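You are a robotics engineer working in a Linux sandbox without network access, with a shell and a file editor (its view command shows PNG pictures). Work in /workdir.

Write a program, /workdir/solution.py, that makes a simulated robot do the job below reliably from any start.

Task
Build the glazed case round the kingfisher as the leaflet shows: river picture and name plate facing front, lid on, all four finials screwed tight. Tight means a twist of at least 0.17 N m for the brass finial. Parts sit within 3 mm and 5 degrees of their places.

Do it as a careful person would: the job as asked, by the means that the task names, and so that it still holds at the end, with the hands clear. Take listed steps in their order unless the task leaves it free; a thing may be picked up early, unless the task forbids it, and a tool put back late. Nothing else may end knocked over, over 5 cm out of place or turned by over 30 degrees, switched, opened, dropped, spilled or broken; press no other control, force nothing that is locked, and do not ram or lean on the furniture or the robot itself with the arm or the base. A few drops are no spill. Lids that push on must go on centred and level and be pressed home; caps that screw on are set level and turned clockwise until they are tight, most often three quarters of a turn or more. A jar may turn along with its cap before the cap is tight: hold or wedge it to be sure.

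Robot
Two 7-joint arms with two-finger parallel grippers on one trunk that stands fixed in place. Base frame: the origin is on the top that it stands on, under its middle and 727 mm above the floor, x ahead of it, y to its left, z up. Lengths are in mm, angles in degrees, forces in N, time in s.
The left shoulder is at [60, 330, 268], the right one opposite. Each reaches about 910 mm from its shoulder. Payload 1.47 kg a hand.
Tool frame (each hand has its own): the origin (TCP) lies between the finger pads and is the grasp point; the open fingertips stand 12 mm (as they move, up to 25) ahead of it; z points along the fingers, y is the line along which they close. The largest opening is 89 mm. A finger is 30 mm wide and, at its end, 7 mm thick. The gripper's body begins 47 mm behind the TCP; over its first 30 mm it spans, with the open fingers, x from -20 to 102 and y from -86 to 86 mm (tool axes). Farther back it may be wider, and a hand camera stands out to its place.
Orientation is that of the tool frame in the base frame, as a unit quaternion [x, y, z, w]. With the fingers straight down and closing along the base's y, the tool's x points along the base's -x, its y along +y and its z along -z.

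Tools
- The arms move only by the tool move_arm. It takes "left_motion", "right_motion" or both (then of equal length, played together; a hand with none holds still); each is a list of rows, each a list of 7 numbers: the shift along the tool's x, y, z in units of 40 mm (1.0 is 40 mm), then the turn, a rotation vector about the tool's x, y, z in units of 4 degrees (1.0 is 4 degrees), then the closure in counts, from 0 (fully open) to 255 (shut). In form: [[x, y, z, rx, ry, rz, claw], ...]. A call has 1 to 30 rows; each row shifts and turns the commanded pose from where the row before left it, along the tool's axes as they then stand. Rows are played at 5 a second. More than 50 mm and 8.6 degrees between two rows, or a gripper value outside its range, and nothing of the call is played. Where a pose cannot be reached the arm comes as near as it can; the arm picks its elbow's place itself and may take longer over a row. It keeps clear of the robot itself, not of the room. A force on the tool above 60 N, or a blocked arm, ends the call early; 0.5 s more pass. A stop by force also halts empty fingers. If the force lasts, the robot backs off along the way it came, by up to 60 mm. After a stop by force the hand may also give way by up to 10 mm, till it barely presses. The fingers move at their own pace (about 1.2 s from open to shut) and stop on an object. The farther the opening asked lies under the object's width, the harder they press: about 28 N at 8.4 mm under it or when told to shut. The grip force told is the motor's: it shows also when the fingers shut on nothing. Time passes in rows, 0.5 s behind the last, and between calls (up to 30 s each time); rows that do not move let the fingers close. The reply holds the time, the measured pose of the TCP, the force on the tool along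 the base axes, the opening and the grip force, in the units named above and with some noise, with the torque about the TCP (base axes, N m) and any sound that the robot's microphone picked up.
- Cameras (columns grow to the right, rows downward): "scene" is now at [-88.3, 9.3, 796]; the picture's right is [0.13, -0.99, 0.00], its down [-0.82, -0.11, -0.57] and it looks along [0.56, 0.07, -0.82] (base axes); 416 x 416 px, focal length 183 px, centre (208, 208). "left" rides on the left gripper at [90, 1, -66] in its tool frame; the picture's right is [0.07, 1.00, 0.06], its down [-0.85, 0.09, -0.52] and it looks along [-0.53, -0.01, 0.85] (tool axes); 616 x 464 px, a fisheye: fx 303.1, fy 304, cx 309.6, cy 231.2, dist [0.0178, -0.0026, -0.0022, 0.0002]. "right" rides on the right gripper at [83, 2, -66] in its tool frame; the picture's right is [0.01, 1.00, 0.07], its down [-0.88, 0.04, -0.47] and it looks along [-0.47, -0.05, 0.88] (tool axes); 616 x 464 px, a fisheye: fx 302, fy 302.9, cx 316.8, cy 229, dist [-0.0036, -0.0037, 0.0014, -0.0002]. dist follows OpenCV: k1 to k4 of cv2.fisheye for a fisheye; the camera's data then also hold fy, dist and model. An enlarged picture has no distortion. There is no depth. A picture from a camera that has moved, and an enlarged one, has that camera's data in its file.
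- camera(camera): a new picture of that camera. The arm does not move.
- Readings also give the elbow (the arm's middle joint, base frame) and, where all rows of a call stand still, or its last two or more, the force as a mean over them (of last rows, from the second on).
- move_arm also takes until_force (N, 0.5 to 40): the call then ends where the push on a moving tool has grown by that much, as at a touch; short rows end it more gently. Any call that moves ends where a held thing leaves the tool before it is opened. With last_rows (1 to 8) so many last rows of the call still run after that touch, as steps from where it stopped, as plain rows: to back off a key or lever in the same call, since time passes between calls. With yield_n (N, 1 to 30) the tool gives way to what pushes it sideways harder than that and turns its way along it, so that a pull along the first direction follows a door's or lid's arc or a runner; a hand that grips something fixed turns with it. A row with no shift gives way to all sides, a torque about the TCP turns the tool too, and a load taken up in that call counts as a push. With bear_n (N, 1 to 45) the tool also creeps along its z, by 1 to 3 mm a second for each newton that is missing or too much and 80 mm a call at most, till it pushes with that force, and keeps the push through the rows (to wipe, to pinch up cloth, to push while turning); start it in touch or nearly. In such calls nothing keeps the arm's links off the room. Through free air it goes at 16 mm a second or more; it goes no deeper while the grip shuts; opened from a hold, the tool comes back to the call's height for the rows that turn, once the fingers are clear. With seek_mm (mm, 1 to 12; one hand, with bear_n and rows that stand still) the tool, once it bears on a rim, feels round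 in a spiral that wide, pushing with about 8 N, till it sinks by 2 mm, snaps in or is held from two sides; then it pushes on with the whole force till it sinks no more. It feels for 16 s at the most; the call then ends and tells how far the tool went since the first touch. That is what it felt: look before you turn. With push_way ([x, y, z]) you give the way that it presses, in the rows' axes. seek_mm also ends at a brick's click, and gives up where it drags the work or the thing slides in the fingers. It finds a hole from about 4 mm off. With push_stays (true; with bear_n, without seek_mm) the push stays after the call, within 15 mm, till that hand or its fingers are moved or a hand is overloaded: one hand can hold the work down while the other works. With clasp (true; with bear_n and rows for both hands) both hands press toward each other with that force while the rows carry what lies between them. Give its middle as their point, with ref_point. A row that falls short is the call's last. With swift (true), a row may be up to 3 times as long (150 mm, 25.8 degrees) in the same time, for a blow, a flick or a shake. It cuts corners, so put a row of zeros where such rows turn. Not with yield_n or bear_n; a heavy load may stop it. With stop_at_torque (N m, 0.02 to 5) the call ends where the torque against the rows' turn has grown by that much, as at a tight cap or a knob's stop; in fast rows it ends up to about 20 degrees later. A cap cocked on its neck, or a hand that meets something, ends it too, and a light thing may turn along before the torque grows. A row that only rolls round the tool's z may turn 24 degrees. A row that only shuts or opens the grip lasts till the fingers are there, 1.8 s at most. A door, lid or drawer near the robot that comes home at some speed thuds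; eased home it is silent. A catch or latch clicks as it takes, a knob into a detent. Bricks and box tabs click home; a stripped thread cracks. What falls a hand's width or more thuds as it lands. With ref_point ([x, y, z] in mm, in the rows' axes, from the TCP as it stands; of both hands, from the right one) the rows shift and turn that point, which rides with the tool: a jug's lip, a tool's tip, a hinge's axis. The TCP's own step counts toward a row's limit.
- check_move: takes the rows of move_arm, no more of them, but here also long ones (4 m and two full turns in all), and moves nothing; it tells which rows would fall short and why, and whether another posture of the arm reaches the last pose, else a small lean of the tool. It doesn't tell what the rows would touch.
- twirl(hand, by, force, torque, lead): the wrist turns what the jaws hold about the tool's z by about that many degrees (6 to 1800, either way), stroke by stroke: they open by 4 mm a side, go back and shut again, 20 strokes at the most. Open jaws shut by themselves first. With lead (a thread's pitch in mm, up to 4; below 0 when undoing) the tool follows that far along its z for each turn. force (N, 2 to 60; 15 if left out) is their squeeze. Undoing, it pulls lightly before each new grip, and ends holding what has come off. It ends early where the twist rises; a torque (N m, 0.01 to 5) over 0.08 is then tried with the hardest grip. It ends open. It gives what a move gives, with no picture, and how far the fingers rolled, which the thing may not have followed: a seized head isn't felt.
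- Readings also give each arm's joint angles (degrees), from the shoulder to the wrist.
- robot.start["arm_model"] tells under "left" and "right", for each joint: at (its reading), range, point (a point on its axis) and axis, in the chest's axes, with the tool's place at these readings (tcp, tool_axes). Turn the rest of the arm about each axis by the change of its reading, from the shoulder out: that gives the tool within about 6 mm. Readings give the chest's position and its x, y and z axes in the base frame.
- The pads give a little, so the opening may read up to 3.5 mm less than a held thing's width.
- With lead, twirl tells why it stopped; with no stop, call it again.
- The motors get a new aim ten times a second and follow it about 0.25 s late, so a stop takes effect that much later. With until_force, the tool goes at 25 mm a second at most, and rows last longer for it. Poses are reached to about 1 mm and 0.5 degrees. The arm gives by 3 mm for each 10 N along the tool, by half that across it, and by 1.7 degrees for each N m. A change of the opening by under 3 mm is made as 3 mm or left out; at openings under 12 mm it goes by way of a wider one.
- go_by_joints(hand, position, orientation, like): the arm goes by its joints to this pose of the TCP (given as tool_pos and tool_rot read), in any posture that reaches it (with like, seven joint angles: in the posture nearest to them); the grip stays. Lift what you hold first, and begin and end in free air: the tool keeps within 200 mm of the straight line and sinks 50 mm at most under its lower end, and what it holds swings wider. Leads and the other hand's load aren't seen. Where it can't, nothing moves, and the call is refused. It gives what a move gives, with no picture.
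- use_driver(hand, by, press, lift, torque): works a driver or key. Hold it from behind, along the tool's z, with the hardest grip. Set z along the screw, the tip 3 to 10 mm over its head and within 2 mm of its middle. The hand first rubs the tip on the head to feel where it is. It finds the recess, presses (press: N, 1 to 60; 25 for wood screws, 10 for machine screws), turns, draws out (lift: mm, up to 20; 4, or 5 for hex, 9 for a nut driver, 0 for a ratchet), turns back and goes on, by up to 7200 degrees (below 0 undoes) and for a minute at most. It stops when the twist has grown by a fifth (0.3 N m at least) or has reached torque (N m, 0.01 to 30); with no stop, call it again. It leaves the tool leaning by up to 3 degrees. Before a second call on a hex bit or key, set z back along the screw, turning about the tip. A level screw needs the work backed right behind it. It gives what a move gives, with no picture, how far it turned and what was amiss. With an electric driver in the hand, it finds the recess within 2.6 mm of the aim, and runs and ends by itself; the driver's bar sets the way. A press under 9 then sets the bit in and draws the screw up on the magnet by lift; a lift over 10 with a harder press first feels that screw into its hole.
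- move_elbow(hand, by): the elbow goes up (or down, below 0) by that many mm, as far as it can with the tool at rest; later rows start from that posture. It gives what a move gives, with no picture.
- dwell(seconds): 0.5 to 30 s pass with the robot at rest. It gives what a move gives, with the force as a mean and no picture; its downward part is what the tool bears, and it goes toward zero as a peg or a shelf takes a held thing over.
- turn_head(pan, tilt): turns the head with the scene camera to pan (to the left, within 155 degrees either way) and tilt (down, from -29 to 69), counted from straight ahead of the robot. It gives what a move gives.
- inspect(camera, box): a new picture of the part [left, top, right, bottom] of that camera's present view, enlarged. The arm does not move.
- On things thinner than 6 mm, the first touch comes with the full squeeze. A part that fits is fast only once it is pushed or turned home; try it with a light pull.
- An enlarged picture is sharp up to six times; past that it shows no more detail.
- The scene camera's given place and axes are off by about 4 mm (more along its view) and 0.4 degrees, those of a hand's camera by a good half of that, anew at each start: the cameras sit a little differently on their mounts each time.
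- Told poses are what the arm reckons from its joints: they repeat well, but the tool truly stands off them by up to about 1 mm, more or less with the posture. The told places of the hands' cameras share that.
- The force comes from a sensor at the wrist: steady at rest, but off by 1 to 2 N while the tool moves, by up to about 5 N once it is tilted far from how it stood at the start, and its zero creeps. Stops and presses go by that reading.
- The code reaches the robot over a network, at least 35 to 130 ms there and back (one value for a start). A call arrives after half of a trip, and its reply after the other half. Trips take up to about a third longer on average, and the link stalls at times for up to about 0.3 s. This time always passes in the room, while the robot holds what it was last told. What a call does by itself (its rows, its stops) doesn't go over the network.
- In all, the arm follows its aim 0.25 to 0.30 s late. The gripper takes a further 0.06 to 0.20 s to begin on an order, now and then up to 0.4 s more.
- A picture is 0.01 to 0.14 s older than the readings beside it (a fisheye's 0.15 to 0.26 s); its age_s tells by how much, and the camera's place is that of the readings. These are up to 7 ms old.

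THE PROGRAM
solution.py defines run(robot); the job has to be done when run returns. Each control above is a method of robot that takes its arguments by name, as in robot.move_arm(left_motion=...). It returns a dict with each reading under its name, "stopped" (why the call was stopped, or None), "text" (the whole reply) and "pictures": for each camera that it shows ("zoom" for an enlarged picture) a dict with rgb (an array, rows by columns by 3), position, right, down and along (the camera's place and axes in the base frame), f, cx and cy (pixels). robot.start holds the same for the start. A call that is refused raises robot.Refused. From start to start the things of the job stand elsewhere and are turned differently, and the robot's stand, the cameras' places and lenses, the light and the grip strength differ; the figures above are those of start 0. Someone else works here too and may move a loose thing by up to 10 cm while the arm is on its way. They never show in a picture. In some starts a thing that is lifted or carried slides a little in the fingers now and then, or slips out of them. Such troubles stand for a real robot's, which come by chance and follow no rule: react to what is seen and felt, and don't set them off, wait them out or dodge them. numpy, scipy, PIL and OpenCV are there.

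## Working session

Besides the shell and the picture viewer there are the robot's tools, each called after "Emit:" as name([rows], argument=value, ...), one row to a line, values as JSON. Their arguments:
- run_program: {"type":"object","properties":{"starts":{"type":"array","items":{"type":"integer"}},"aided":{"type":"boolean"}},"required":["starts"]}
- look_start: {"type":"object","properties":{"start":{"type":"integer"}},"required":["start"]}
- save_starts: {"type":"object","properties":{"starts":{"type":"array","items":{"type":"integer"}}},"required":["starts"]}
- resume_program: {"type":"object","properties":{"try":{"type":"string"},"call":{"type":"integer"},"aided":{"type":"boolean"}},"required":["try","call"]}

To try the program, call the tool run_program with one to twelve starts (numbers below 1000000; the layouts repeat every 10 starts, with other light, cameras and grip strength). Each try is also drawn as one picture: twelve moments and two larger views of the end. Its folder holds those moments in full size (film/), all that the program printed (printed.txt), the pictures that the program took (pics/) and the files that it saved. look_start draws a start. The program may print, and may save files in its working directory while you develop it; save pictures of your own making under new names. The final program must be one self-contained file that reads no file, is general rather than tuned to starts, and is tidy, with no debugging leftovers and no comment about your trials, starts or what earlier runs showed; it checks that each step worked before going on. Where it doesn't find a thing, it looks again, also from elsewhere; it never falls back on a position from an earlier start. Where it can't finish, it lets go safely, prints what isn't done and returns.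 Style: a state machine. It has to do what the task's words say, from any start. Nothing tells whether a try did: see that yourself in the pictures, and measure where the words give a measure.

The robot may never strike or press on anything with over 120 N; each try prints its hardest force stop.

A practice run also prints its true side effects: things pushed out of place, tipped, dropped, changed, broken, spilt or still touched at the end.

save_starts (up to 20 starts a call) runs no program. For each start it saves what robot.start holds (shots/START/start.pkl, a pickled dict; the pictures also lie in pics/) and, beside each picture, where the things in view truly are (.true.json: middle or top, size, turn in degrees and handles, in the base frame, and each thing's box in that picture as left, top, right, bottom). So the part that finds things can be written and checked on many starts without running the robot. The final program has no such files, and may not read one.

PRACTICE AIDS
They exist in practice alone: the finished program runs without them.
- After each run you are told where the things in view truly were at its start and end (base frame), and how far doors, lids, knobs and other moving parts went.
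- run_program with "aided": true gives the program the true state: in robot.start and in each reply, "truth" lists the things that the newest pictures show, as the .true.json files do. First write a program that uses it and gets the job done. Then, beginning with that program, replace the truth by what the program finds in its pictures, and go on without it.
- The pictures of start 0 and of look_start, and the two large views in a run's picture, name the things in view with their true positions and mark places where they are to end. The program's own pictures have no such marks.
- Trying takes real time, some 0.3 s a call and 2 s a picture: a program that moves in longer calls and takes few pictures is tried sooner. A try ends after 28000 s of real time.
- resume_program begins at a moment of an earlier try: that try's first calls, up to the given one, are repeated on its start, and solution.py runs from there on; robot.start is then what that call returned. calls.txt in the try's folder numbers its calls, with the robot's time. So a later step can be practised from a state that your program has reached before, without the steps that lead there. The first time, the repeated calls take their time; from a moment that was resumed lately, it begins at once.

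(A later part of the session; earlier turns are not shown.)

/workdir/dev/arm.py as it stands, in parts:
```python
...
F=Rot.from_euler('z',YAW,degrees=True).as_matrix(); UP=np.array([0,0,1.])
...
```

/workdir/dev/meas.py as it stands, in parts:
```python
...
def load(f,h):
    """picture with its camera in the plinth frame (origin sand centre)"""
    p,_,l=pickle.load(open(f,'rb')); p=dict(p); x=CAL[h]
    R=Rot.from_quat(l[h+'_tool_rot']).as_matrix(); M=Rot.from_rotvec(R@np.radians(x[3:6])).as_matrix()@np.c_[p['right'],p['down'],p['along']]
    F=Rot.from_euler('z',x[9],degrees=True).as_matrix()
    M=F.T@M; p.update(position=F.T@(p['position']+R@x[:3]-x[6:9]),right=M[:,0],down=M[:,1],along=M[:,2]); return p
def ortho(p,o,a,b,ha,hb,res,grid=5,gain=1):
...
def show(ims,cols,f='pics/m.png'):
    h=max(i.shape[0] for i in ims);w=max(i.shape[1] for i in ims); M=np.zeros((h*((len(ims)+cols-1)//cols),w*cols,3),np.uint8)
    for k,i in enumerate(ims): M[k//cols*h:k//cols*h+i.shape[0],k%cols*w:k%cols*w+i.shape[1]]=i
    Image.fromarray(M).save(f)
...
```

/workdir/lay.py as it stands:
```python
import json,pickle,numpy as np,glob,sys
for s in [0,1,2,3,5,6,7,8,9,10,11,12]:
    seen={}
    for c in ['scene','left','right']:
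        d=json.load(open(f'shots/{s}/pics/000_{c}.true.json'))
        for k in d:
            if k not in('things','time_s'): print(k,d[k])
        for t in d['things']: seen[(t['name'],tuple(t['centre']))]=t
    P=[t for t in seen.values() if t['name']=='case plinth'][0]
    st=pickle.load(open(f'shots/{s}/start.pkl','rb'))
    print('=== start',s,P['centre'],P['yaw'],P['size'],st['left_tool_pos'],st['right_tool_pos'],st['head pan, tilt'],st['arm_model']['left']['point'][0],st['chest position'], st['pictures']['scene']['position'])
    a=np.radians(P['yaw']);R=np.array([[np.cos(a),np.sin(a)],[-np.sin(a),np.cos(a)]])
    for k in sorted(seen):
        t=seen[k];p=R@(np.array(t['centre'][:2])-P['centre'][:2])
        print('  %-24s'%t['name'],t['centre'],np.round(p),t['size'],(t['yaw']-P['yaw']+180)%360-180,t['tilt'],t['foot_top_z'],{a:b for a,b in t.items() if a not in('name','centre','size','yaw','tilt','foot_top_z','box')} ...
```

View /workdir/pics/m.png

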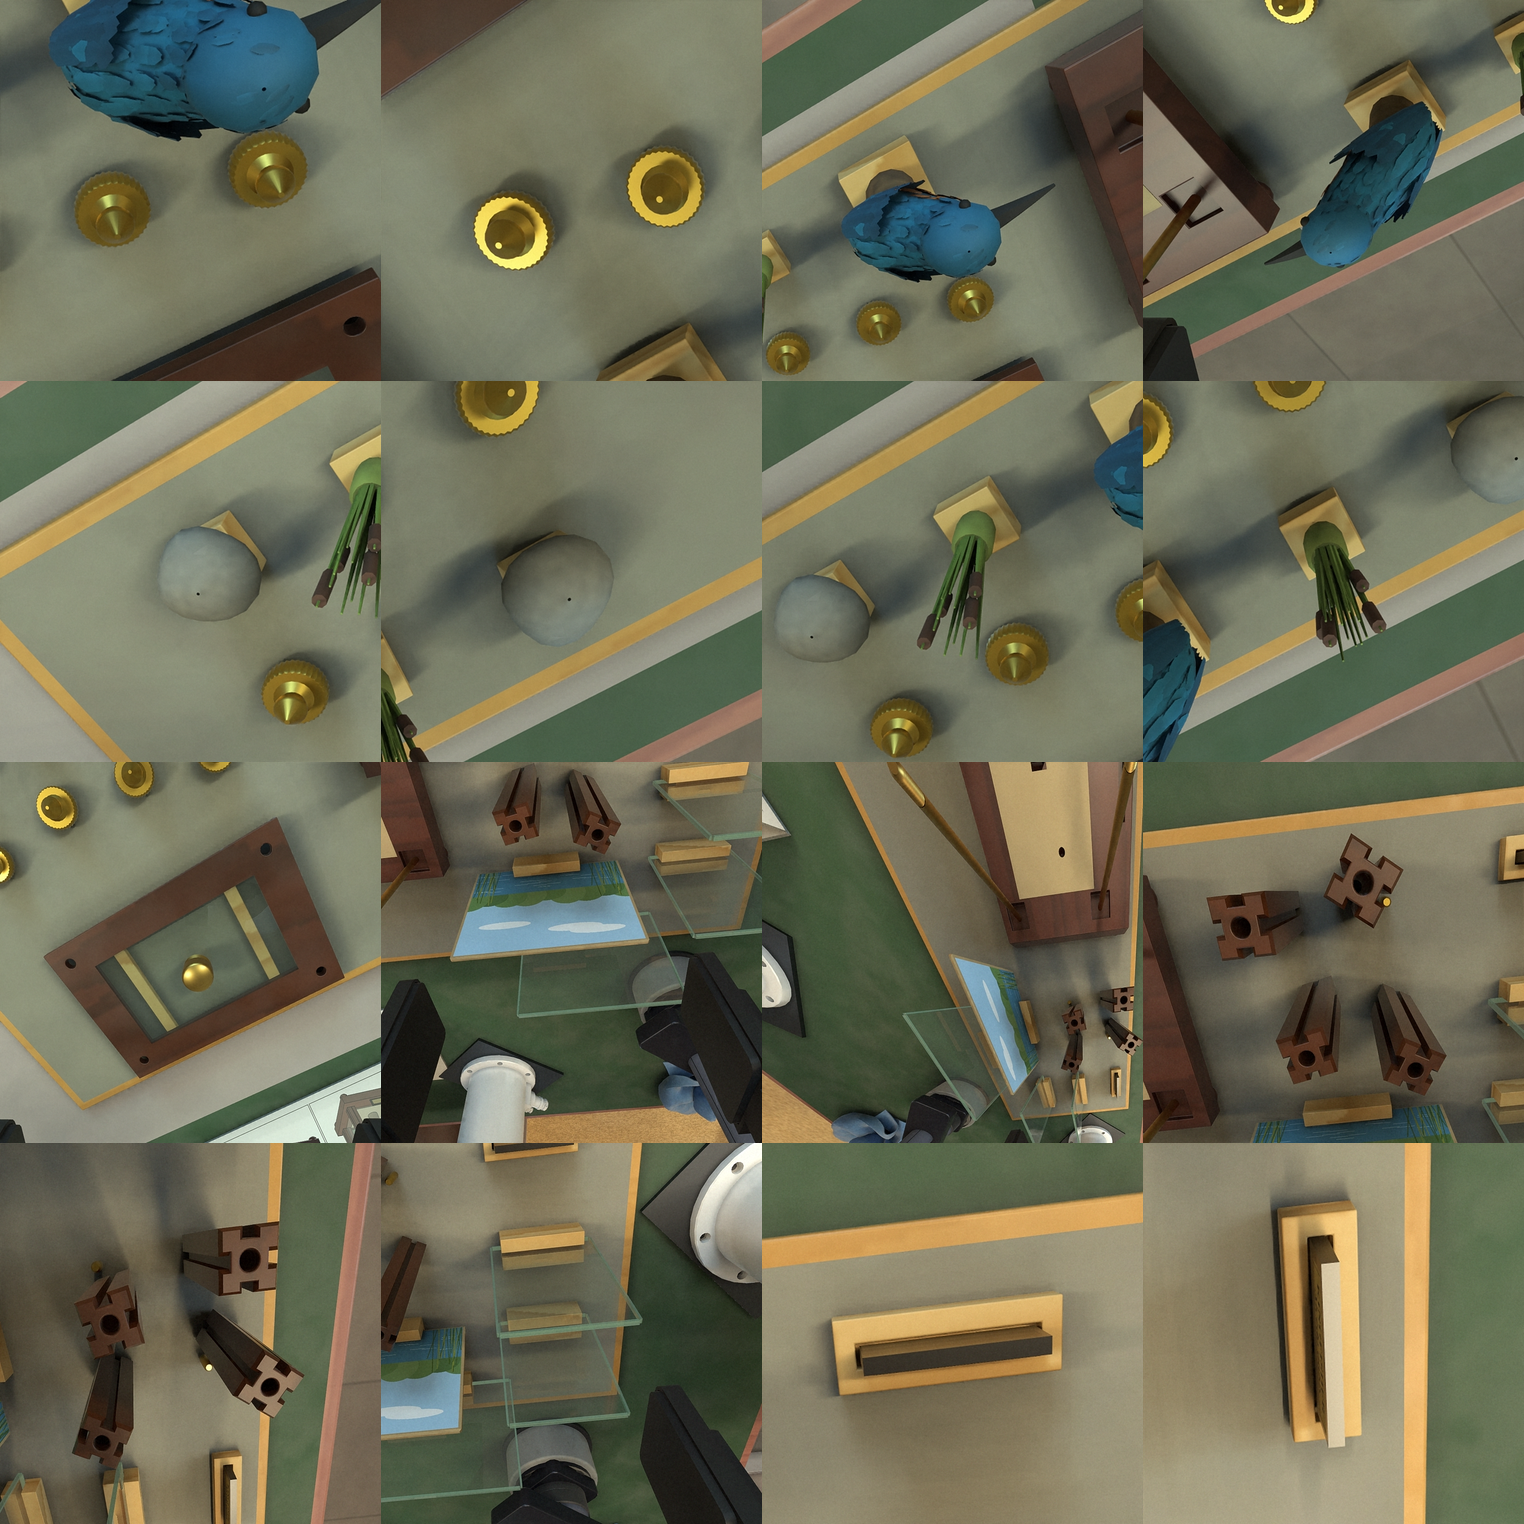

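View /workdir/pics/m2.png

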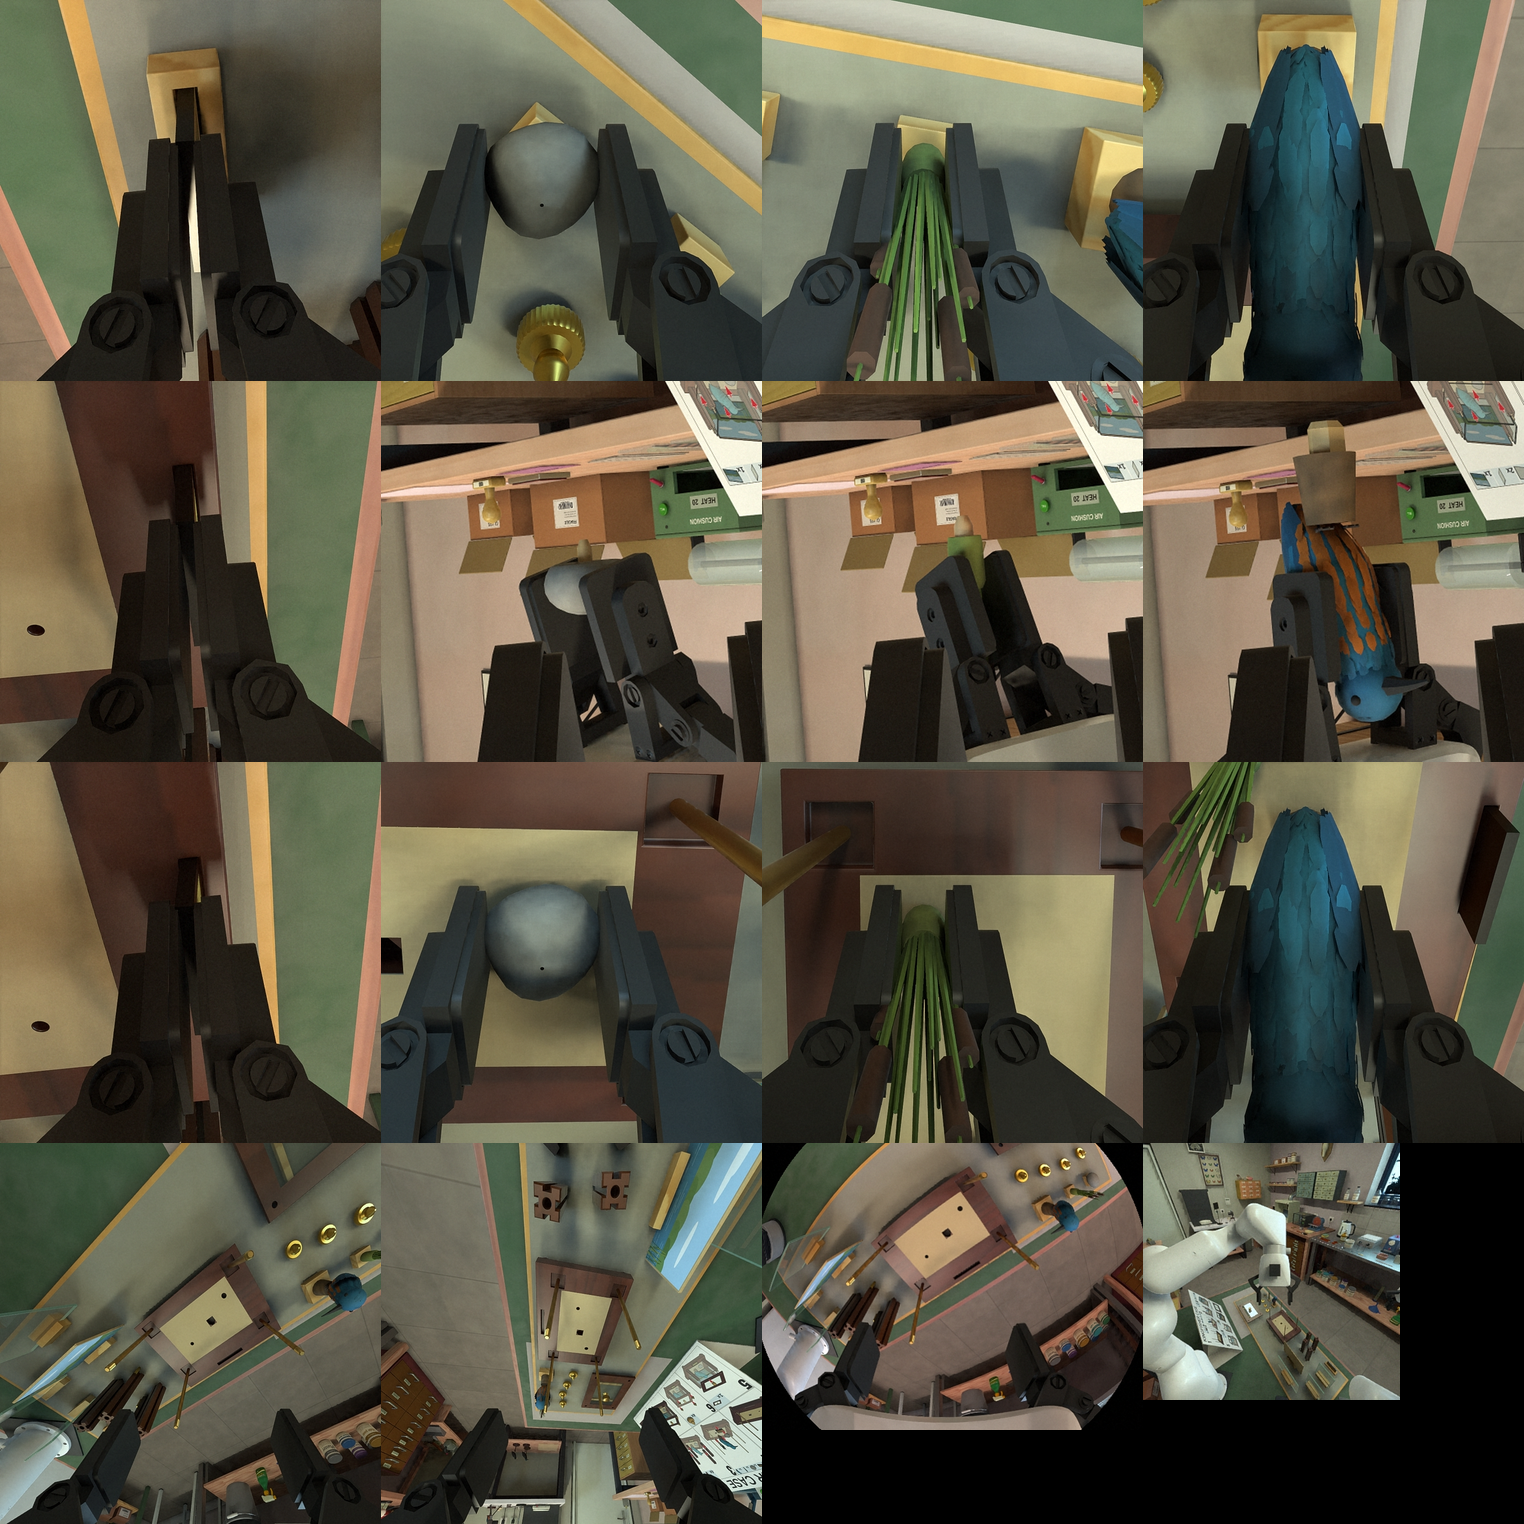

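```bash
cd /workdir && python lay.py | grep -A16 -E "=== start (0|10|1|11) " | cut -c1-170; grep -n -B3 -A8 "left the tool" runs/009_start7/printed.txt | cut -c1-330; ls runs/009_start7/pics | head; cat runs/009_start7/pics/*zoom.json | head -50
```

```text
=== start 0 [525.0, 31.0, 88.0] 58.0 [201.0, 149.0, 173.0] [458.8, 657.8, 256.7] [549.3, -329.7, 257.2] [7.4, 55.5] [60.0, 330.0, 0.0] [0.1, -0.0, 267.8] [-88.3   9.3 796
  brass finial             [596.0, 193.0, 14.0] [175.  26.] [24.0, 23.0, 26.0] 30.0 0 [1.0, 27.0] {}
  brass finial             [631.0, 232.0, 14.0] [227.  17.] [24.0, 23.0, 26.0] -122.0 0 [1.0, 27.0] {}
  case lid                 [551.0, 313.0, 24.0] [253. 127.] [186.0, 125.0, 30.0] 0.0 0 [9.0, 39.0] {}
  case plinth              [525.0, 31.0, 88.0] [0. 0.] [201.0, 149.0, 173.0] 0.0 0 [1.0, 175.0] {}
  grooved pillar           [390.0, -159.0, 64.0] [-233.   14.] [21.0, 21.0, 126.0] -177.0 0 [1.0, 127.0] {}
  grooved pillar           [407.0, -124.0, 64.0] [-194.   18.] [21.0, 21.0, 126.0] 77.0 0 [1.0, 127.0] {}
  grooved pillar           [451.0, -173.0, 64.0] [-212.  -45.] [21.0, 21.0, 126.0] 48.0 0 [1.0, 127.0] {}
  grooved pillar           [460.0, -137.0, 64.0] [-177.  -34.] [21.0, 21.0, 126.0] -76.0 0 [1.0, 127.0] {}
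  kingfisher               [666.0, 146.0, 63.0] [172. -59.] [74.0, 31.0, 116.0] 0.0 0 [5.0, 121.0] {}
  kingfisher name plate    [398.0, -286.0, 19.0] [-336.  -60.] [52.0, 5.0, 27.0] -180.0 0 [6.0, 33.0] {}
  narrow pane              [263.0, -206.0, 66.0] [-340.   97.] [83.0, 3.0, 120.0] 0.0 3 [6.0, 126.0] {}
  narrow pane              [326.0, -246.0, 66.0] [-340.   22.] [83.0, 3.0, 120.0] 0.0 3 [6.0, 126.0] {}
  painted backdrop         [261.0, -78.0, 66.0] [-232.  166.] [144.0, 3.0, 120.0] 0.0 3 [6.0, 126.0] {}
  reed tuft                [713.0, 221.0, 53.0] [261. -59.] [17.0, 17.0, 93.0] -39.0 0 [6.0, 99.0] {}
  river pebble             [748.0, 276.0, 20.0] [326. -59.] [34.0, 34.0, 28.0] -123.0 0 [6.0, 34.0] {}
  wide pane                [340.0, -84.0, 66.0] [-196.   96.] [144.0, 3.0, 120.0] 0.0 3 [6.0, 126.0] {}
=== start 1 [451.0, -5.0, 92.0] 37.0 [207.0, 153.0, 178.0] [368.4, 133.7, 317.8] [665.4, -330.5, 216.5] [0.2, 59.2] [60.0, 330.0, 0.0] [-0.0, 0.1, 268.0] [-9.170e+01  3.0
  brass finial             [584.0, 98.0, 16.0] [168.   2.] [25.0, 24.0, 27.0] -166.0 0 [3.0, 29.0] {}
  brass finial             [611.0, 125.0, 16.0] [206.   8.] [25.0, 24.0, 27.0] -71.0 0 [3.0, 29.0] {}
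  case lid                 [579.0, 256.0, 26.0] [259. 131.] [192.0, 128.0, 31.0] 0.0 0 [10.0, 41.0] {}
  case plinth              [451.0, -5.0, 92.0] [0. 0.] [207.0, 153.0, 178.0] 0.0 0 [3.0, 181.0] {}
  grooved pillar           [248.0, -163.0, 67.0] [-257.   -4.] [21.0, 21.0, 129.0] -52.0 0 [3.0, 132.0] {}
  grooved pillar           [291.0, -109.0, 67.0] [-190.   13.] [21.0, 21.0, 129.0] 87.0 0 [3.0, 132.0] {}
  grooved pillar           [302.0, -178.0, 67.0] [-223.  -48.] [21.0, 21.0, 129.0] 179.0 0 [3.0, 132.0] {}
  grooved pillar           [331.0, -140.0, 67.0] [-177.  -36.] [21.0, 21.0, 129.0] 93.0 0 [3.0, 132.0] {}
  kingfisher               [629.0, 54.0, 66.0] [178. -60.] [76.0, 32.0, 119.0] 0.0 0 [6.0, 126.0] {}
  kingfisher name plate    [214.0, -263.0, 21.0] [-345.  -63.] [54.0, 5.0, 28.0] 178.0 0 [7.0, 35.0] {}
  narrow pane              [114.0, -137.0, 69.0] [-349.   97.] [85.0, 3.0, 124.0] 0.0 3 [7.0, 131.0] {}
  narrow pane              [160.0, -198.0, 69.0] [-349.   21.] [85.0, 3.0, 124.0] 0.0 3 [7.0, 131.0] {}
  painted backdrop         [159.0, -13.0, 69.0] [-238.  169.] [148.0, 3.0, 124.0] 0.0 3 [7.0, 131.0] {}
  reed tuft                [701.0, 109.0, 56.0] [268. -59.] [17.0, 17.0, 96.0] -89.0 0 [8.0, 103.0] {}
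  river pebble             [755.0, 149.0, 22.0] [335. -60.] [34.0, 34.0, 29.0] 161.0 0 [8.0, 36.0] {}
  wide pane                [232.0, -48.0, 69.0] [-201.   97.] [148.0, 3.0, 124.0] 0.0 3 [7.0, 131.0] {}
--
=== start 10 [525.0, 31.0, 88.0] 58.0 [201.0, 149.0, 173.0] [379.7, 95.8, 304.4] [434.2, -330.5, 304.2] [-2.5, 47.2] [60.0, 330.0, 0.0] [0.0, -0.2, 268.1] [-79.7  -3.5 80
  brass finial             [596.0, 193.0, 14.0] [175.  26.] [24.0, 23.0, 26.0] 30.0 0 [1.0, 27.0] {}
  brass finial             [631.0, 232.0, 14.0] [227.  17.] [24.0, 23.0, 26.0] -122.0 0 [1.0, 27.0] {}
  case lid                 [551.0, 313.0, 24.0] [253. 127.] [186.0, 125.0, 30.0] 0.0 0 [9.0, 39.0] {}
  case plinth              [525.0, 31.0, 88.0] [0. 0.] [201.0, 149.0, 173.0] 0.0 0 [1.0, 175.0] {}
  grooved pillar           [390.0, -159.0, 64.0] [-233.   14.] [21.0, 21.0, 126.0] -177.0 0 [1.0, 127.0] {}
  grooved pillar           [407.0, -124.0, 64.0] [-194.   18.] [21.0, 21.0, 126.0] 77.0 0 [1.0, 127.0] {}
  grooved pillar           [451.0, -173.0, 64.0] [-212.  -45.] [21.0, 21.0, 126.0] 48.0 0 [1.0, 127.0] {}
  grooved pillar           [460.0, -137.0, 64.0] [-177.  -34.] [21.0, 21.0, 126.0] -76.0 0 [1.0, 127.0] {}
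  kingfisher               [666.0, 146.0, 63.0] [172. -59.] [74.0, 31.0, 116.0] 0.0 0 [5.0, 121.0] {}
  kingfisher name plate    [398.0, -286.0, 19.0] [-336.  -60.] [52.0, 5.0, 27.0] -180.0 0 [6.0, 33.0] {}
  narrow pane              [263.0, -206.0, 66.0] [-340.   97.] [83.0, 3.0, 120.0] 0.0 3 [6.0, 126.0] {}
  narrow pane              [326.0, -246.0, 66.0] [-340.   22.] [83.0, 3.0, 120.0] 0.0 3 [6.0, 126.0] {}
  painted backdrop         [261.0, -78.0, 66.0] [-232.  166.] [144.0, 3.0, 120.0] 0.0 3 [6.0, 126.0] {}
  reed tuft                [713.0, 221.0, 53.0] [261. -59.] [17.0, 17.0, 93.0] -39.0 0 [6.0, 99.0] {}
  river pebble             [748.0, 276.0, 20.0] [326. -59.] [34.0, 34.0, 28.0] -123.0 0 [6.0, 34.0] {}
  wide pane                [340.0, -84.0, 66.0] [-196.   96.] [144.0, 3.0, 120.0] 0.0 3 [6.0, 126.0] {}
=== start 11 [451.0, -5.0, 92.0] 37.0 [207.0, 153.0, 178.0] [388.3, 560.0, 311.3] [549.5, -329.8, 311.4] [3.7, 60.4] [60.0, 330.0, 0.0] [0.0, 0.2, 267.9] [-93.3   4.4 790
  brass finial             [584.0, 98.0, 16.0] [168.   2.] [25.0, 24.0, 27.0] -166.0 0 [3.0, 29.0] {}
  brass finial             [611.0, 125.0, 16.0] [206.   8.] [25.0, 24.0, 27.0] -71.0 0 [3.0, 29.0] {}
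  case lid                 [579.0, 256.0, 26.0] [259. 131.] [192.0, 128.0, 31.0] 0.0 0 [10.0, 41.0] {}
  case plinth              [451.0, -5.0, 92.0] [0. 0.] [207.0, 153.0, 178.0] 0.0 0 [3.0, 181.0] {}
  grooved pillar           [248.0, -163.0, 67.0] [-257.   -4.] [21.0, 21.0, 129.0] -52.0 0 [3.0, 132.0] {}
  grooved pillar           [291.0, -109.0, 67.0] [-190.   13.] [21.0, 21.0, 129.0] 87.0 0 [3.0, 132.0] {}
  grooved pillar           [302.0, -178.0, 67.0] [-223.  -48.] [21.0, 21.0, 129.0] 179.0 0 [3.0, 132.0] {}
  grooved pillar           [331.0, -140.0, 67.0] [-177.  -36.] [21.0, 21.0, 129.0] 93.0 0 [3.0, 132.0] {}
  kingfisher               [629.0, 54.0, 66.0] [178. -60.] [76.0, 32.0, 119.0] 0.0 0 [6.0, 126.0] {}
  kingfisher name plate    [214.0, -263.0, 21.0] [-345.  -63.] [54.0, 5.0, 28.0] 178.0 0 [7.0, 35.0] {}
  narrow pane              [114.0, -137.0, 69.0] [-349.   97.] [85.0, 3.0, 124.0] 0.0 3 [7.0, 131.0] {}
  narrow pane              [160.0, -198.0, 69.0] [-349.   21.] [85.0, 3.0, 124.0] 0.0 3 [7.0, 131.0] {}
  painted backdrop         [159.0, -13.0, 69.0] [-238.  169.] [148.0, 3.0, 124.0] 0.0 3 [7.0, 131.0] {}
  reed tuft                [701.0, 109.0, 56.0] [268. -59.] [17.0, 17.0, 96.0] -89.0 0 [8.0, 103.0] {}
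  river pebble             [755.0, 149.0, 22.0] [335. -60.] [34.0, 34.0, 29.0] 161.0 0 [8.0, 36.0] {}
  wide pane                [232.0, -48.0, 69.0] [-201.   97.] [148.0, 3.0, 124.0] 0.0 3 [7.0, 131.0] {}
22-line t 34.7 r2 P [-215.5  -64.3   89.6] err [ 0.  -0.  -0.4] F [0.3 0.4 0.1] M [-0.8  0.5  0. ] w 32.4 0.1 | 
23-grip0 t 35.9 r3 P [-215.4  -64.3   89.7] err [ 0.1 -0.  -0.3] F [0.1 0.1 0.2] M [-0.4  0.1  0. ] w 20.4 28.2 | 
24-line t 37.5 r3 P [-215.8  -64.2  115.2] err [-0.3  0.1  0.2] F [-0.3 -0.  -0.3] M [ 0.1 -0.4  0. ] w 20.4 27.6 | 
25:line t 38.9 r3 P [-215.8  -64.7  240.5] err [ -0.3  -0.4 -55.1] F [ 0.1  0.2 -0.4] M [-0.5  0.2  0. ] w 0.0 22.5 | stopped in row 4 (right hand): the held thing left the tool; the commanded pose is now the measured one
26-goj right [462. 124. 335.] True [48. 29.  0. 60.  0. 91.  4.] [46. 30.  3. 60. -2. 91.  5.] err [ 0.   0.8 -0.5] [-0.1 -0.   0.3] dt 2.3 None
27-line t 42.3 r8 P [ 79.   48.3 265. ] err [ 0.1  0.  -0.5] F [-0.1 -0.1  0.7] M [ 0.1 -0.1  0. ] w 0.0 22.8 | 
28-line t 47.5 r7 P [ 78.9  48.3 161. ] err [-0.   0.1 44.5] F [-0.2 -0.1  0.9] M [-0.   0.1  0. ] w 0.0 22.9 | stopped in row 23 (right hand): the force on the tool changed by as much as was asked; the commanded pose now lies on the row's line, as far along as the tool got
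29-grip32.4 t 48.9 r2 P [ 78.9  48.3 160.9] err [ 0.   0.  -0.1] F [0.3 0.  0.1] M [-0.   0.6  0. ] w 31.9 0.1 | 
30-line t 49.9 r1 P [ 78.2  48.5 211. ] err [-0.6  0.2  0.4] F [-0.1 -0.1  0. ] M [ 0.1 -0.1  0. ] w 31.9 0.1 | 
31-   TRUE case plinth [ 0.6 -7.1 51. ] -0.20000000000000284 0 [-35.2 136.8]
32-   TRUE grooved pillar [ 80.4 -48.4  58. ] -180.2 0 [ -4.2 120.8]
33-   TRUE grooved pillar [-215.7  -66.    28. ] 56.8 0 [-35.2  89.8]
000_left.json
000_left.png
000_right.json
000_right.png
000_scene.json
000_scene.png
008_zoom.json
008_zoom.png
014_zoom.json
014_zoom.png
{"position": [423.9, -66.2, 195.1], "right": [0.6254, -0.7797, 0.0325], "down": [-0.6718, -0.5167, 0.5308], "along": [-0.397, -0.3538, -0.8469], "f": 737.7, "cx": 305.7, "cy": 106.8, "age_s": 0.228}{"position": [598.0, 114.2, 371.3], "right": [0.6245, -0.7802, 0.0355], "down": [-0.6752, -0.5164, 0.5268], "along": [-0.3926, -0.3529, -0.8493], "f": 403.4, "cx": 306.2, "cy": 286.4, "age_s": 0.255}{"position": [598.5, 114.2, 225.7], "right": [0.6247, -0.7801, 0.0357], "down": [-0.6746, -0.5161, 0.5278], "along": [-0.3933, -0.3538, -0.8486], "f": 737.7, "cx": 305.7, "cy": 106.8, "age_s": 0.238}{"position": [310.7, 16.7, 198.9], "right": [0.6243, -0.7805, 0.0342], "down": [-0.6748, -0.5166, 0.5272], "along": [-0.3938, -0.3522, -0.8491], "f": 737.7, "cx": 305.7, "cy": 106.8, "age_s": 0.247}{"position": [474.1, 128.3, 353.6], "right": [0.6249, -0.78, 0.0332], "down": [-0.6739, -0.5174, 0.5273], "along": [-0.3942, -0.3519, -0.849], "f": 403.4, "cx": 306.2, "cy": 286.4, "age_s": 0.236}{"position": [475.0, 128.5, 229.7], "right": [0.6247, -0.7801, 0.0336], "down": [-0.6738, -0.517, 0.5278], "along": [-0.3945, -0.3524, -0.8486], "f": 737.7, "cx": 305.7, "cy": 106.8, "age_s": 0.232}{"position": [259.2, -137.2, 199.0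], "right": [0.6248, -0.78, 0.0338], "down": [-0.674, -0.5169, 0.5278], "along": [-0.3942, -0.3525, -0.8487], "f": 737.7, "cx": 305.7, "cy": 106.8, "age_s": 0.234}{"position": [436.6, 159.0, 353.2], "right": [0.7823, 0.6222, 0.0323], "down": [0.5152, -0.6753, 0.5277], "along": [0.3501, -0.3962, -0.8488], "f": 403.4, "cx": 306.2, "cy": 286.4, "age_s": 0.234}{"position": [437.2, 158.8, 236.0], "right": [0.7824, 0.622, 0.0313], "down": [0.5156, -0.6751, 0.5276], "along": [0.3493, -0.3966, -0.849], "f": 737.7, "cx": 305.7, "cy": 106.8, "age_s": 0.235}{"position": [235.8, 40.9, 199.4], "right": [0.6277, -0.7778, 0.0334], "down": [-0.6728, -0.5203, 0.526], "along": [-0.3918, -0.3527, -0.8499], "f": 737.7, "cx": 305.7, "cy": 106.8, "age_s": 0.227}{"position": [541.4, 58.7, 354.0], "right": [0.623, -0.7814, 0.0372], "down": [-0.6764, -0.5143, 0.5272], "along": [-0.3929, -0.3536, -0.8489], "f": 403.4, "cx": 306.2, "cy": 286.4, "age_s": 0.255}{"position": [542.1, 59.2, 229.7], "right": [0.6232, -0.7812, 0.0371], "down": [-0.6763, -0.5145, 0.5272], "along": [-0.3926, -0.3536, -0.8489], "f": 737.7, "cx": 305.7, "cy": 106.8, "age_s": 0.24}{"position": [597.0, 353.8, 117.7], "right": [0.713, -0.7005, 0.0302], "down": [-0.6332, -0.6248, 0.4569], "along": [-0.3012, -0.3449, -0.889], "f": 657.2, "cx": 292.2, "cy": 76.6, "age_s": 0.227}{"position": [502.1, 93.2, 289.3], "right": [0.713, -0.7005, 0.0306], "down": [-0.6333, -0.6247, 0.4568], "along": [-0.3008, -0.3451, -0.8891], "f": 345.4, "cx": 295.6, "cy": 260.8, "age_s": 0.233}{"position": [502.8, 93.0, 265.9], "right": [0.7131, -0.7004, 0.0307], "down": [-0.6334, -0.625, 0.4563], "along": [-0.3004, -0.3448, -0.8893], "f": 657.2, "cx": 292.2, "cy": 76.6, "age_s": 0.246}{"position": [620.8, 220.5, 100.3], "right": [0.7128, -0.7007, 0.0307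], "down": [-0.6329, -0.6237, 0.4589], "along": [-0.3024, -0.3465, -0.888], "f": 657.2, "cx": 292.2, "cy": 76.6, "age_s": 0.237}{"position": [479.6, 3.8, 275.7], "right": [0.7128, -0.7007, 0.0308], "down": [-0.633, -0.6238, 0.4586], "along": [-0.3021, -0.3463, -0.8882], "f": 345.4, "cx": 295.6, "cy": 260.8, "age_s": 0.229}{"position": [479.6, 3.4, 268.7], "right": [0.7131, -0.7003, 0.0314], "down": [-0.6327, -0.6237, 0.4591], "along": [-0.3019, -0.3472, -0.8879], "f": 657.2, "cx": 292.2, "cy": 76.6, "age_s": 0.225}{"position": [374.9, -337.9, 312.3], "right": [-0.9717, 0.2181, 0.0914], "down": [0.1374, 0.2061, 0.9688], "along": [0.1925, 0.9539, -0.2302], "f": 1702.2, "cx": 261.8, "cy": 742.8, "age_s": 0.229}{"position": [374.9, -337.9, 312.3], "right": [-0.9717, 0.2181, 0.0914], "down": [0.1374, 0.2061, 0.9688], "along": [0.1924, 0.9539, -0.2302], "f": 1702.2, "cx": 261.8, "cy": 742.8, "age_s": 0.23}{"position": [374.9, -337.9, 312.3], "right": [-0.9717, 0.2181, 0.0914], "down": [0.1374, 0.2061, 0.9688], "along": [0.1924, 0.9539, -0.2302], "f": 1702.2, "cx": 261.8, "cy": 742.8, "age_s": 0.238}{"position": [374.9, -337.9, 312.3], "right": [-0.9717, 0.2181, 0.0914], "down": [0.1374, 0.2061, 0.9688], "along": [0.1925, 0.9539, -0.2302], "f": 1702.2, "cx": 261.8, "cy": 742.8, "age_s": 0.249}{"position": [375.0, -337.7, 312.4], "right": [-0.9717, 0.2181, 0.0914], "down": [0.1374, 0.2061, 0.9688], "along": [0.1925, 0.9539, -0.2302], "f": 1732.1, "cx": 634.4, "cy": 470.7, "age_s": 0.235}{"position": [375.0, -337.7, 312.4], "right": [-0.9717, 0.218, 0.0914], "down": [0.1374, 0.2062, 0.9688], "along": [0.1924, 0.9539, -0.2302], "f": 1732.1, "cx": 634.4, "cy": 470.7, "age_s": 0.251}{"position": [375.0, -337.7, 312.4], "right": [-0.9717, 0.218, 0.0914], "down": [0.1374, 0.2062, 0.9688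], "along": [0.1924, 0.9539, -0.2302], "f": 1732.1, "cx": 634.4, "cy": 470.7, "age_s": 0.254}{"position": [375.0, -337.7, 312.4], "right": [-0.9717, 0.2181, 0.0914], "down": [0.1374, 0.2061, 0.9688], "along": [0.1924, 0.9539, -0.2302], "f": 1732.1, "cx": 634.4, "cy": 470.7, "age_s": 0.256}
```

```bash
cd /workdir && cat dev/e5.py; python - <<'E'
import sys; sys.path.insert(0,'dev')
from meas import *
for n in ['pebble','reed','kingfisher']:
    p,T,l=pickle.load(open(f'runs/008_start7/{n}3.pkl','rb'))
    T=T['things'] if isinstance(T,dict) else T
    print(n,l['left_tool_pos'],l['left_tool_rot'],p['position'],p['f'],[(t['name'],t['centre'],t['size'],t['yaw'],t['tilt'],t['foot_top_z']) for t in T if n[:4] in t['name']])
import glob
for f in sorted(glob.glob('runs/007_start7/*.pkl')):
    p,T,l=pickle.load(open(f,'rb')); h='left' if np.linalg.norm(p['position']-l['left_tool_pos'])<130 else 'right'
    q=load(f,h); print(f[16:],h,q['position']/.928,q['f'])
E
```

```text
def run(robot):
    e=Ex(robot); L=A(e,'left'); R=A(e,'right')
    L.swing(np.array([350,450,400.]),down(20))
    def job(a,name,src,dst,Rs,Rd,width,tip,depth,show=True):
        print('=====',name)
        ps=a.W(*src)-Rs[:,2]*tip; pd=a.W(*dst)-Rd[:,2]*tip
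        a.swing(np.r_[ps[:2],260],Rs); a.grip(width+14)
        a.line(ps+UP*20); a.line(ps,step=8,until_force=8); a.z(name+'0'); a.grip(0); a.hold(); a.z(name+'1')
        a.line(ps+UP*15,step=3); a.hold(); a.line(np.r_[ps[:2],290]); a.z(name+'2'); truth(e,name)
        if show:
            a.swing(np.array([480,130,300.]),Rd); R.at(a.cp+Rd[:,2]*25,52,name+'3')
        a.swing(np.r_[pd[:2],290],Rd)
        a.line(pd+UP*(depth+4),step=12,until_force=8); a.hold(); a.z(name+'4')
        a.line(pd-UP*2,step=1,until_force=4); a.hold()
        if e.pose(a.h)[0][2]>pd[2]+2:
            a.hold(5,'seek',bear_n=8,seek_mm=3)
        a.hold(5,'bear',bear_n=10); a.z(name+'5')
        a.grip(width+12); a.line(np.r_[pd[:2],260]); truth(e,name,'plinth')
    job(R,'plate',(-359.4-12,-75.8,-17),(12,-77.1,7.5),down(YAW+180),down(YAW),5,25,8,False)
    R.swing(np.array([420,-190,300.]),tilt(down(-95),-55))
    job(L,'pebble',(350,-69.5,-13),(-42,-12,11),tilt(down(YAW-50),14),tilt(down(YAW-90),14),33,16,8)
    job(L,'reed',(280,-69.6,-8),(54,22,16),tilt(down(YAW-80),22),tilt(down(YAW),22),13,16,8)
    job(L,'kingfisher',(197,-69.3,28),(9,0,48.4),down(YAW),down(YAW),31,25,10)
pebble [479.5, 129.8, 299.4] [0.915, -0.385, 0.112, 0.047] [ 405.3 -295.2  263. ] 1779.1 [('river pebble', [482.0, 127.0, 280.0], [33.0, 33.0, 28.0], -9.0, 0, [266.0, 294.0])]
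reed [480.0, 129.6, 300.1] [0.91, 0.368, 0.178, -0.072] [ 405.3 -295.4  263.1] 1776.8 [('reed tuft', [484.0, 133.0, 304.0], [17.0, 17.0, 93.0], 112.0, 1, [257.0, 350.0])]
kingfisher [479.9, 129.6, 299.8] [0.927, 0.376, 0.0, -0.001] [ 405.2 -295.2  263. ] 1783.6 [('kingfisher', [473.0, 122.0, 275.0], [73.0, 31.0, 116.0], 45.0, 0, [218.0, 333.0]), ('kingfisher name plate', [490.0, -17.0, 44.0], [52.0, 5.0, 27.0], 43.0, 0, [31.0, 58.0])]
afin0.pkl left [ 195.05 -154.33  288.48] 1657.2
afin1.pkl left [ 301.38 -155.09  287.84] 1679.4
afin2.pkl left [354.43 -62.01 288.05] 1588.4
afin3.pkl left [301.34  29.71 287.84] 1482.6
afin4.pkl left [141.65 -62.61 288.05] 1545.7
aking0.pkl left [ 195.51 -154.32  288.7 ] 980.7
aking1.pkl left [ 301.45 -155.01  287.73] 1028.9
aking2.pkl left [354.43 -61.85 288.05] 1036.7
aking3.pkl left [301.03  30.01 287.73] 1002.7
aking4.pkl left [141.73 -62.53 288.16] 945.7
apeb0.pkl left [ 195.05 -154.33  288.48] 1526.9
apeb1.pkl left [ 301.45 -155.01  287.95] 1365.1
apeb2.pkl left [354.43 -62.01 288.05] 1338.6
apeb3.pkl left [301.34  29.71 287.84] 1466.8
apeb4.pkl left [141.65 -62.76 288.05] 1653.2
areed0.pkl left [ 195.13 -154.4   288.59] 1412.7
areed1.pkl left [ 301.38 -155.09  287.95] 1385.7
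areed2.pkl left [354.43 -62.01 288.05] 1396.9
areed3.pkl left [301.34  29.71 287.95] 1417.1
areed4.pkl left [141.73 -62.69 288.05] 1449.8
bknob0.pkl left [216.67  37.24 272.32] 1663.2
bknob1.pkl left [323.81  38.24 271.68] 1663.2
bknob2.pkl left [377.26 130.64 272.  ] 1663.2
blid0.pkl left [216.52  37.24 272.32] 631.9
blid1.pkl left [323.81  38.24 271.57] 630.8
blid2.pkl left [377.18 130.72 271.89] 630.8
cpane0.pkl right [-224.09  -67.6   277.01] 506.1
cpane1.pkl right [-175.51  -17.35  277.11] 245.4
cpane2.pkl right [-225.3    31.21  278.06] 461.9
cpil0.pkl right [-224.17  -67.22  277.01] 670.3
cpil1.pkl right [-175.59  -17.27  277.  ] 692.5
cpil2.pkl right [-225.22   31.14  278.17] 744.1
dnar0.pkl right [-321.9  -116.66  284.86] 610.6
dnar1.pkl right [-244.56  -38.18  284.75] 557.3
dnar2.pkl right [-322.56   38.11  285.18] 505.2
dplate0.pkl right [-322.12 -116.74  284.86] 1459.0
dplate1.pkl right [-244.64  -38.1   284.75] 1712.7
dplate2.pkl right [-322.56   37.96  285.28] 1734.3
```

```bash
cd /workdir && cat > dev/m4.py <<'E'
import sys; sys.path.insert(0,'dev')
from meas import *
S=.928; YAW=44.2; F=Rot.from_euler('z',YAW,degrees=True).as_matrix(); O=np.array([439.66,34.66,39.0])
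def ld(f,h):
    p=load(f,h); p['position']=p['position']/S; return p
ims=[]
for n,tip,src,ax,(lo,hi) in [('pebble',16,(350,-69.5,-13),(350,-69.5),(-40,5)),('reed',16,(280,-69.6,-8),(280,-69.6),(-40,5)),('kingfisher',25,(197,-69.3,28),(200,-69.4),(-40,100))]:
    f=f'runs/008_start7/{n}3.pkl'; p=ld(f,'right'); l=pickle.load(open(f,'rb'))[2]
    R=Rot.from_quat(l['left_tool_rot']).as_matrix(); g=F.T@(l['left_tool_pos']+R[:,2]*tip-O)/S
    p['position']=p['position']-g+np.array(src)-[*ax,0]
    d=-p['position']*[1,1,0]; d/=np.linalg.norm(d); print(n,p['position']); a=np.cross(d,Z); h=(hi-lo)/2
    ims.append(ortho(p,[0,0,(hi+lo)/2],a,Z,h*.7,h,h/350,5,1.4))
show(ims,3)
ims=[]
for k in range(5):
    p=ld(f'runs/007_start7/aking{k}.pkl','left'); ims.append(p['rgb'])
ims.append(ld('runs/009_start7/ft02.pkl','right')['rgb'])
show([cv2.resize(i,None,fx=.8,fy=.8,interpolation=cv2.INTER_AREA) for i in ims],3,'pics/m2.png')
E
python dev/m4.py
```

```text
pebble [-372.75 -267.92  -33.88]
reed [-379.62 -271.69  -30.29]
kingfisher [-376.  -271.5   16.9]
```

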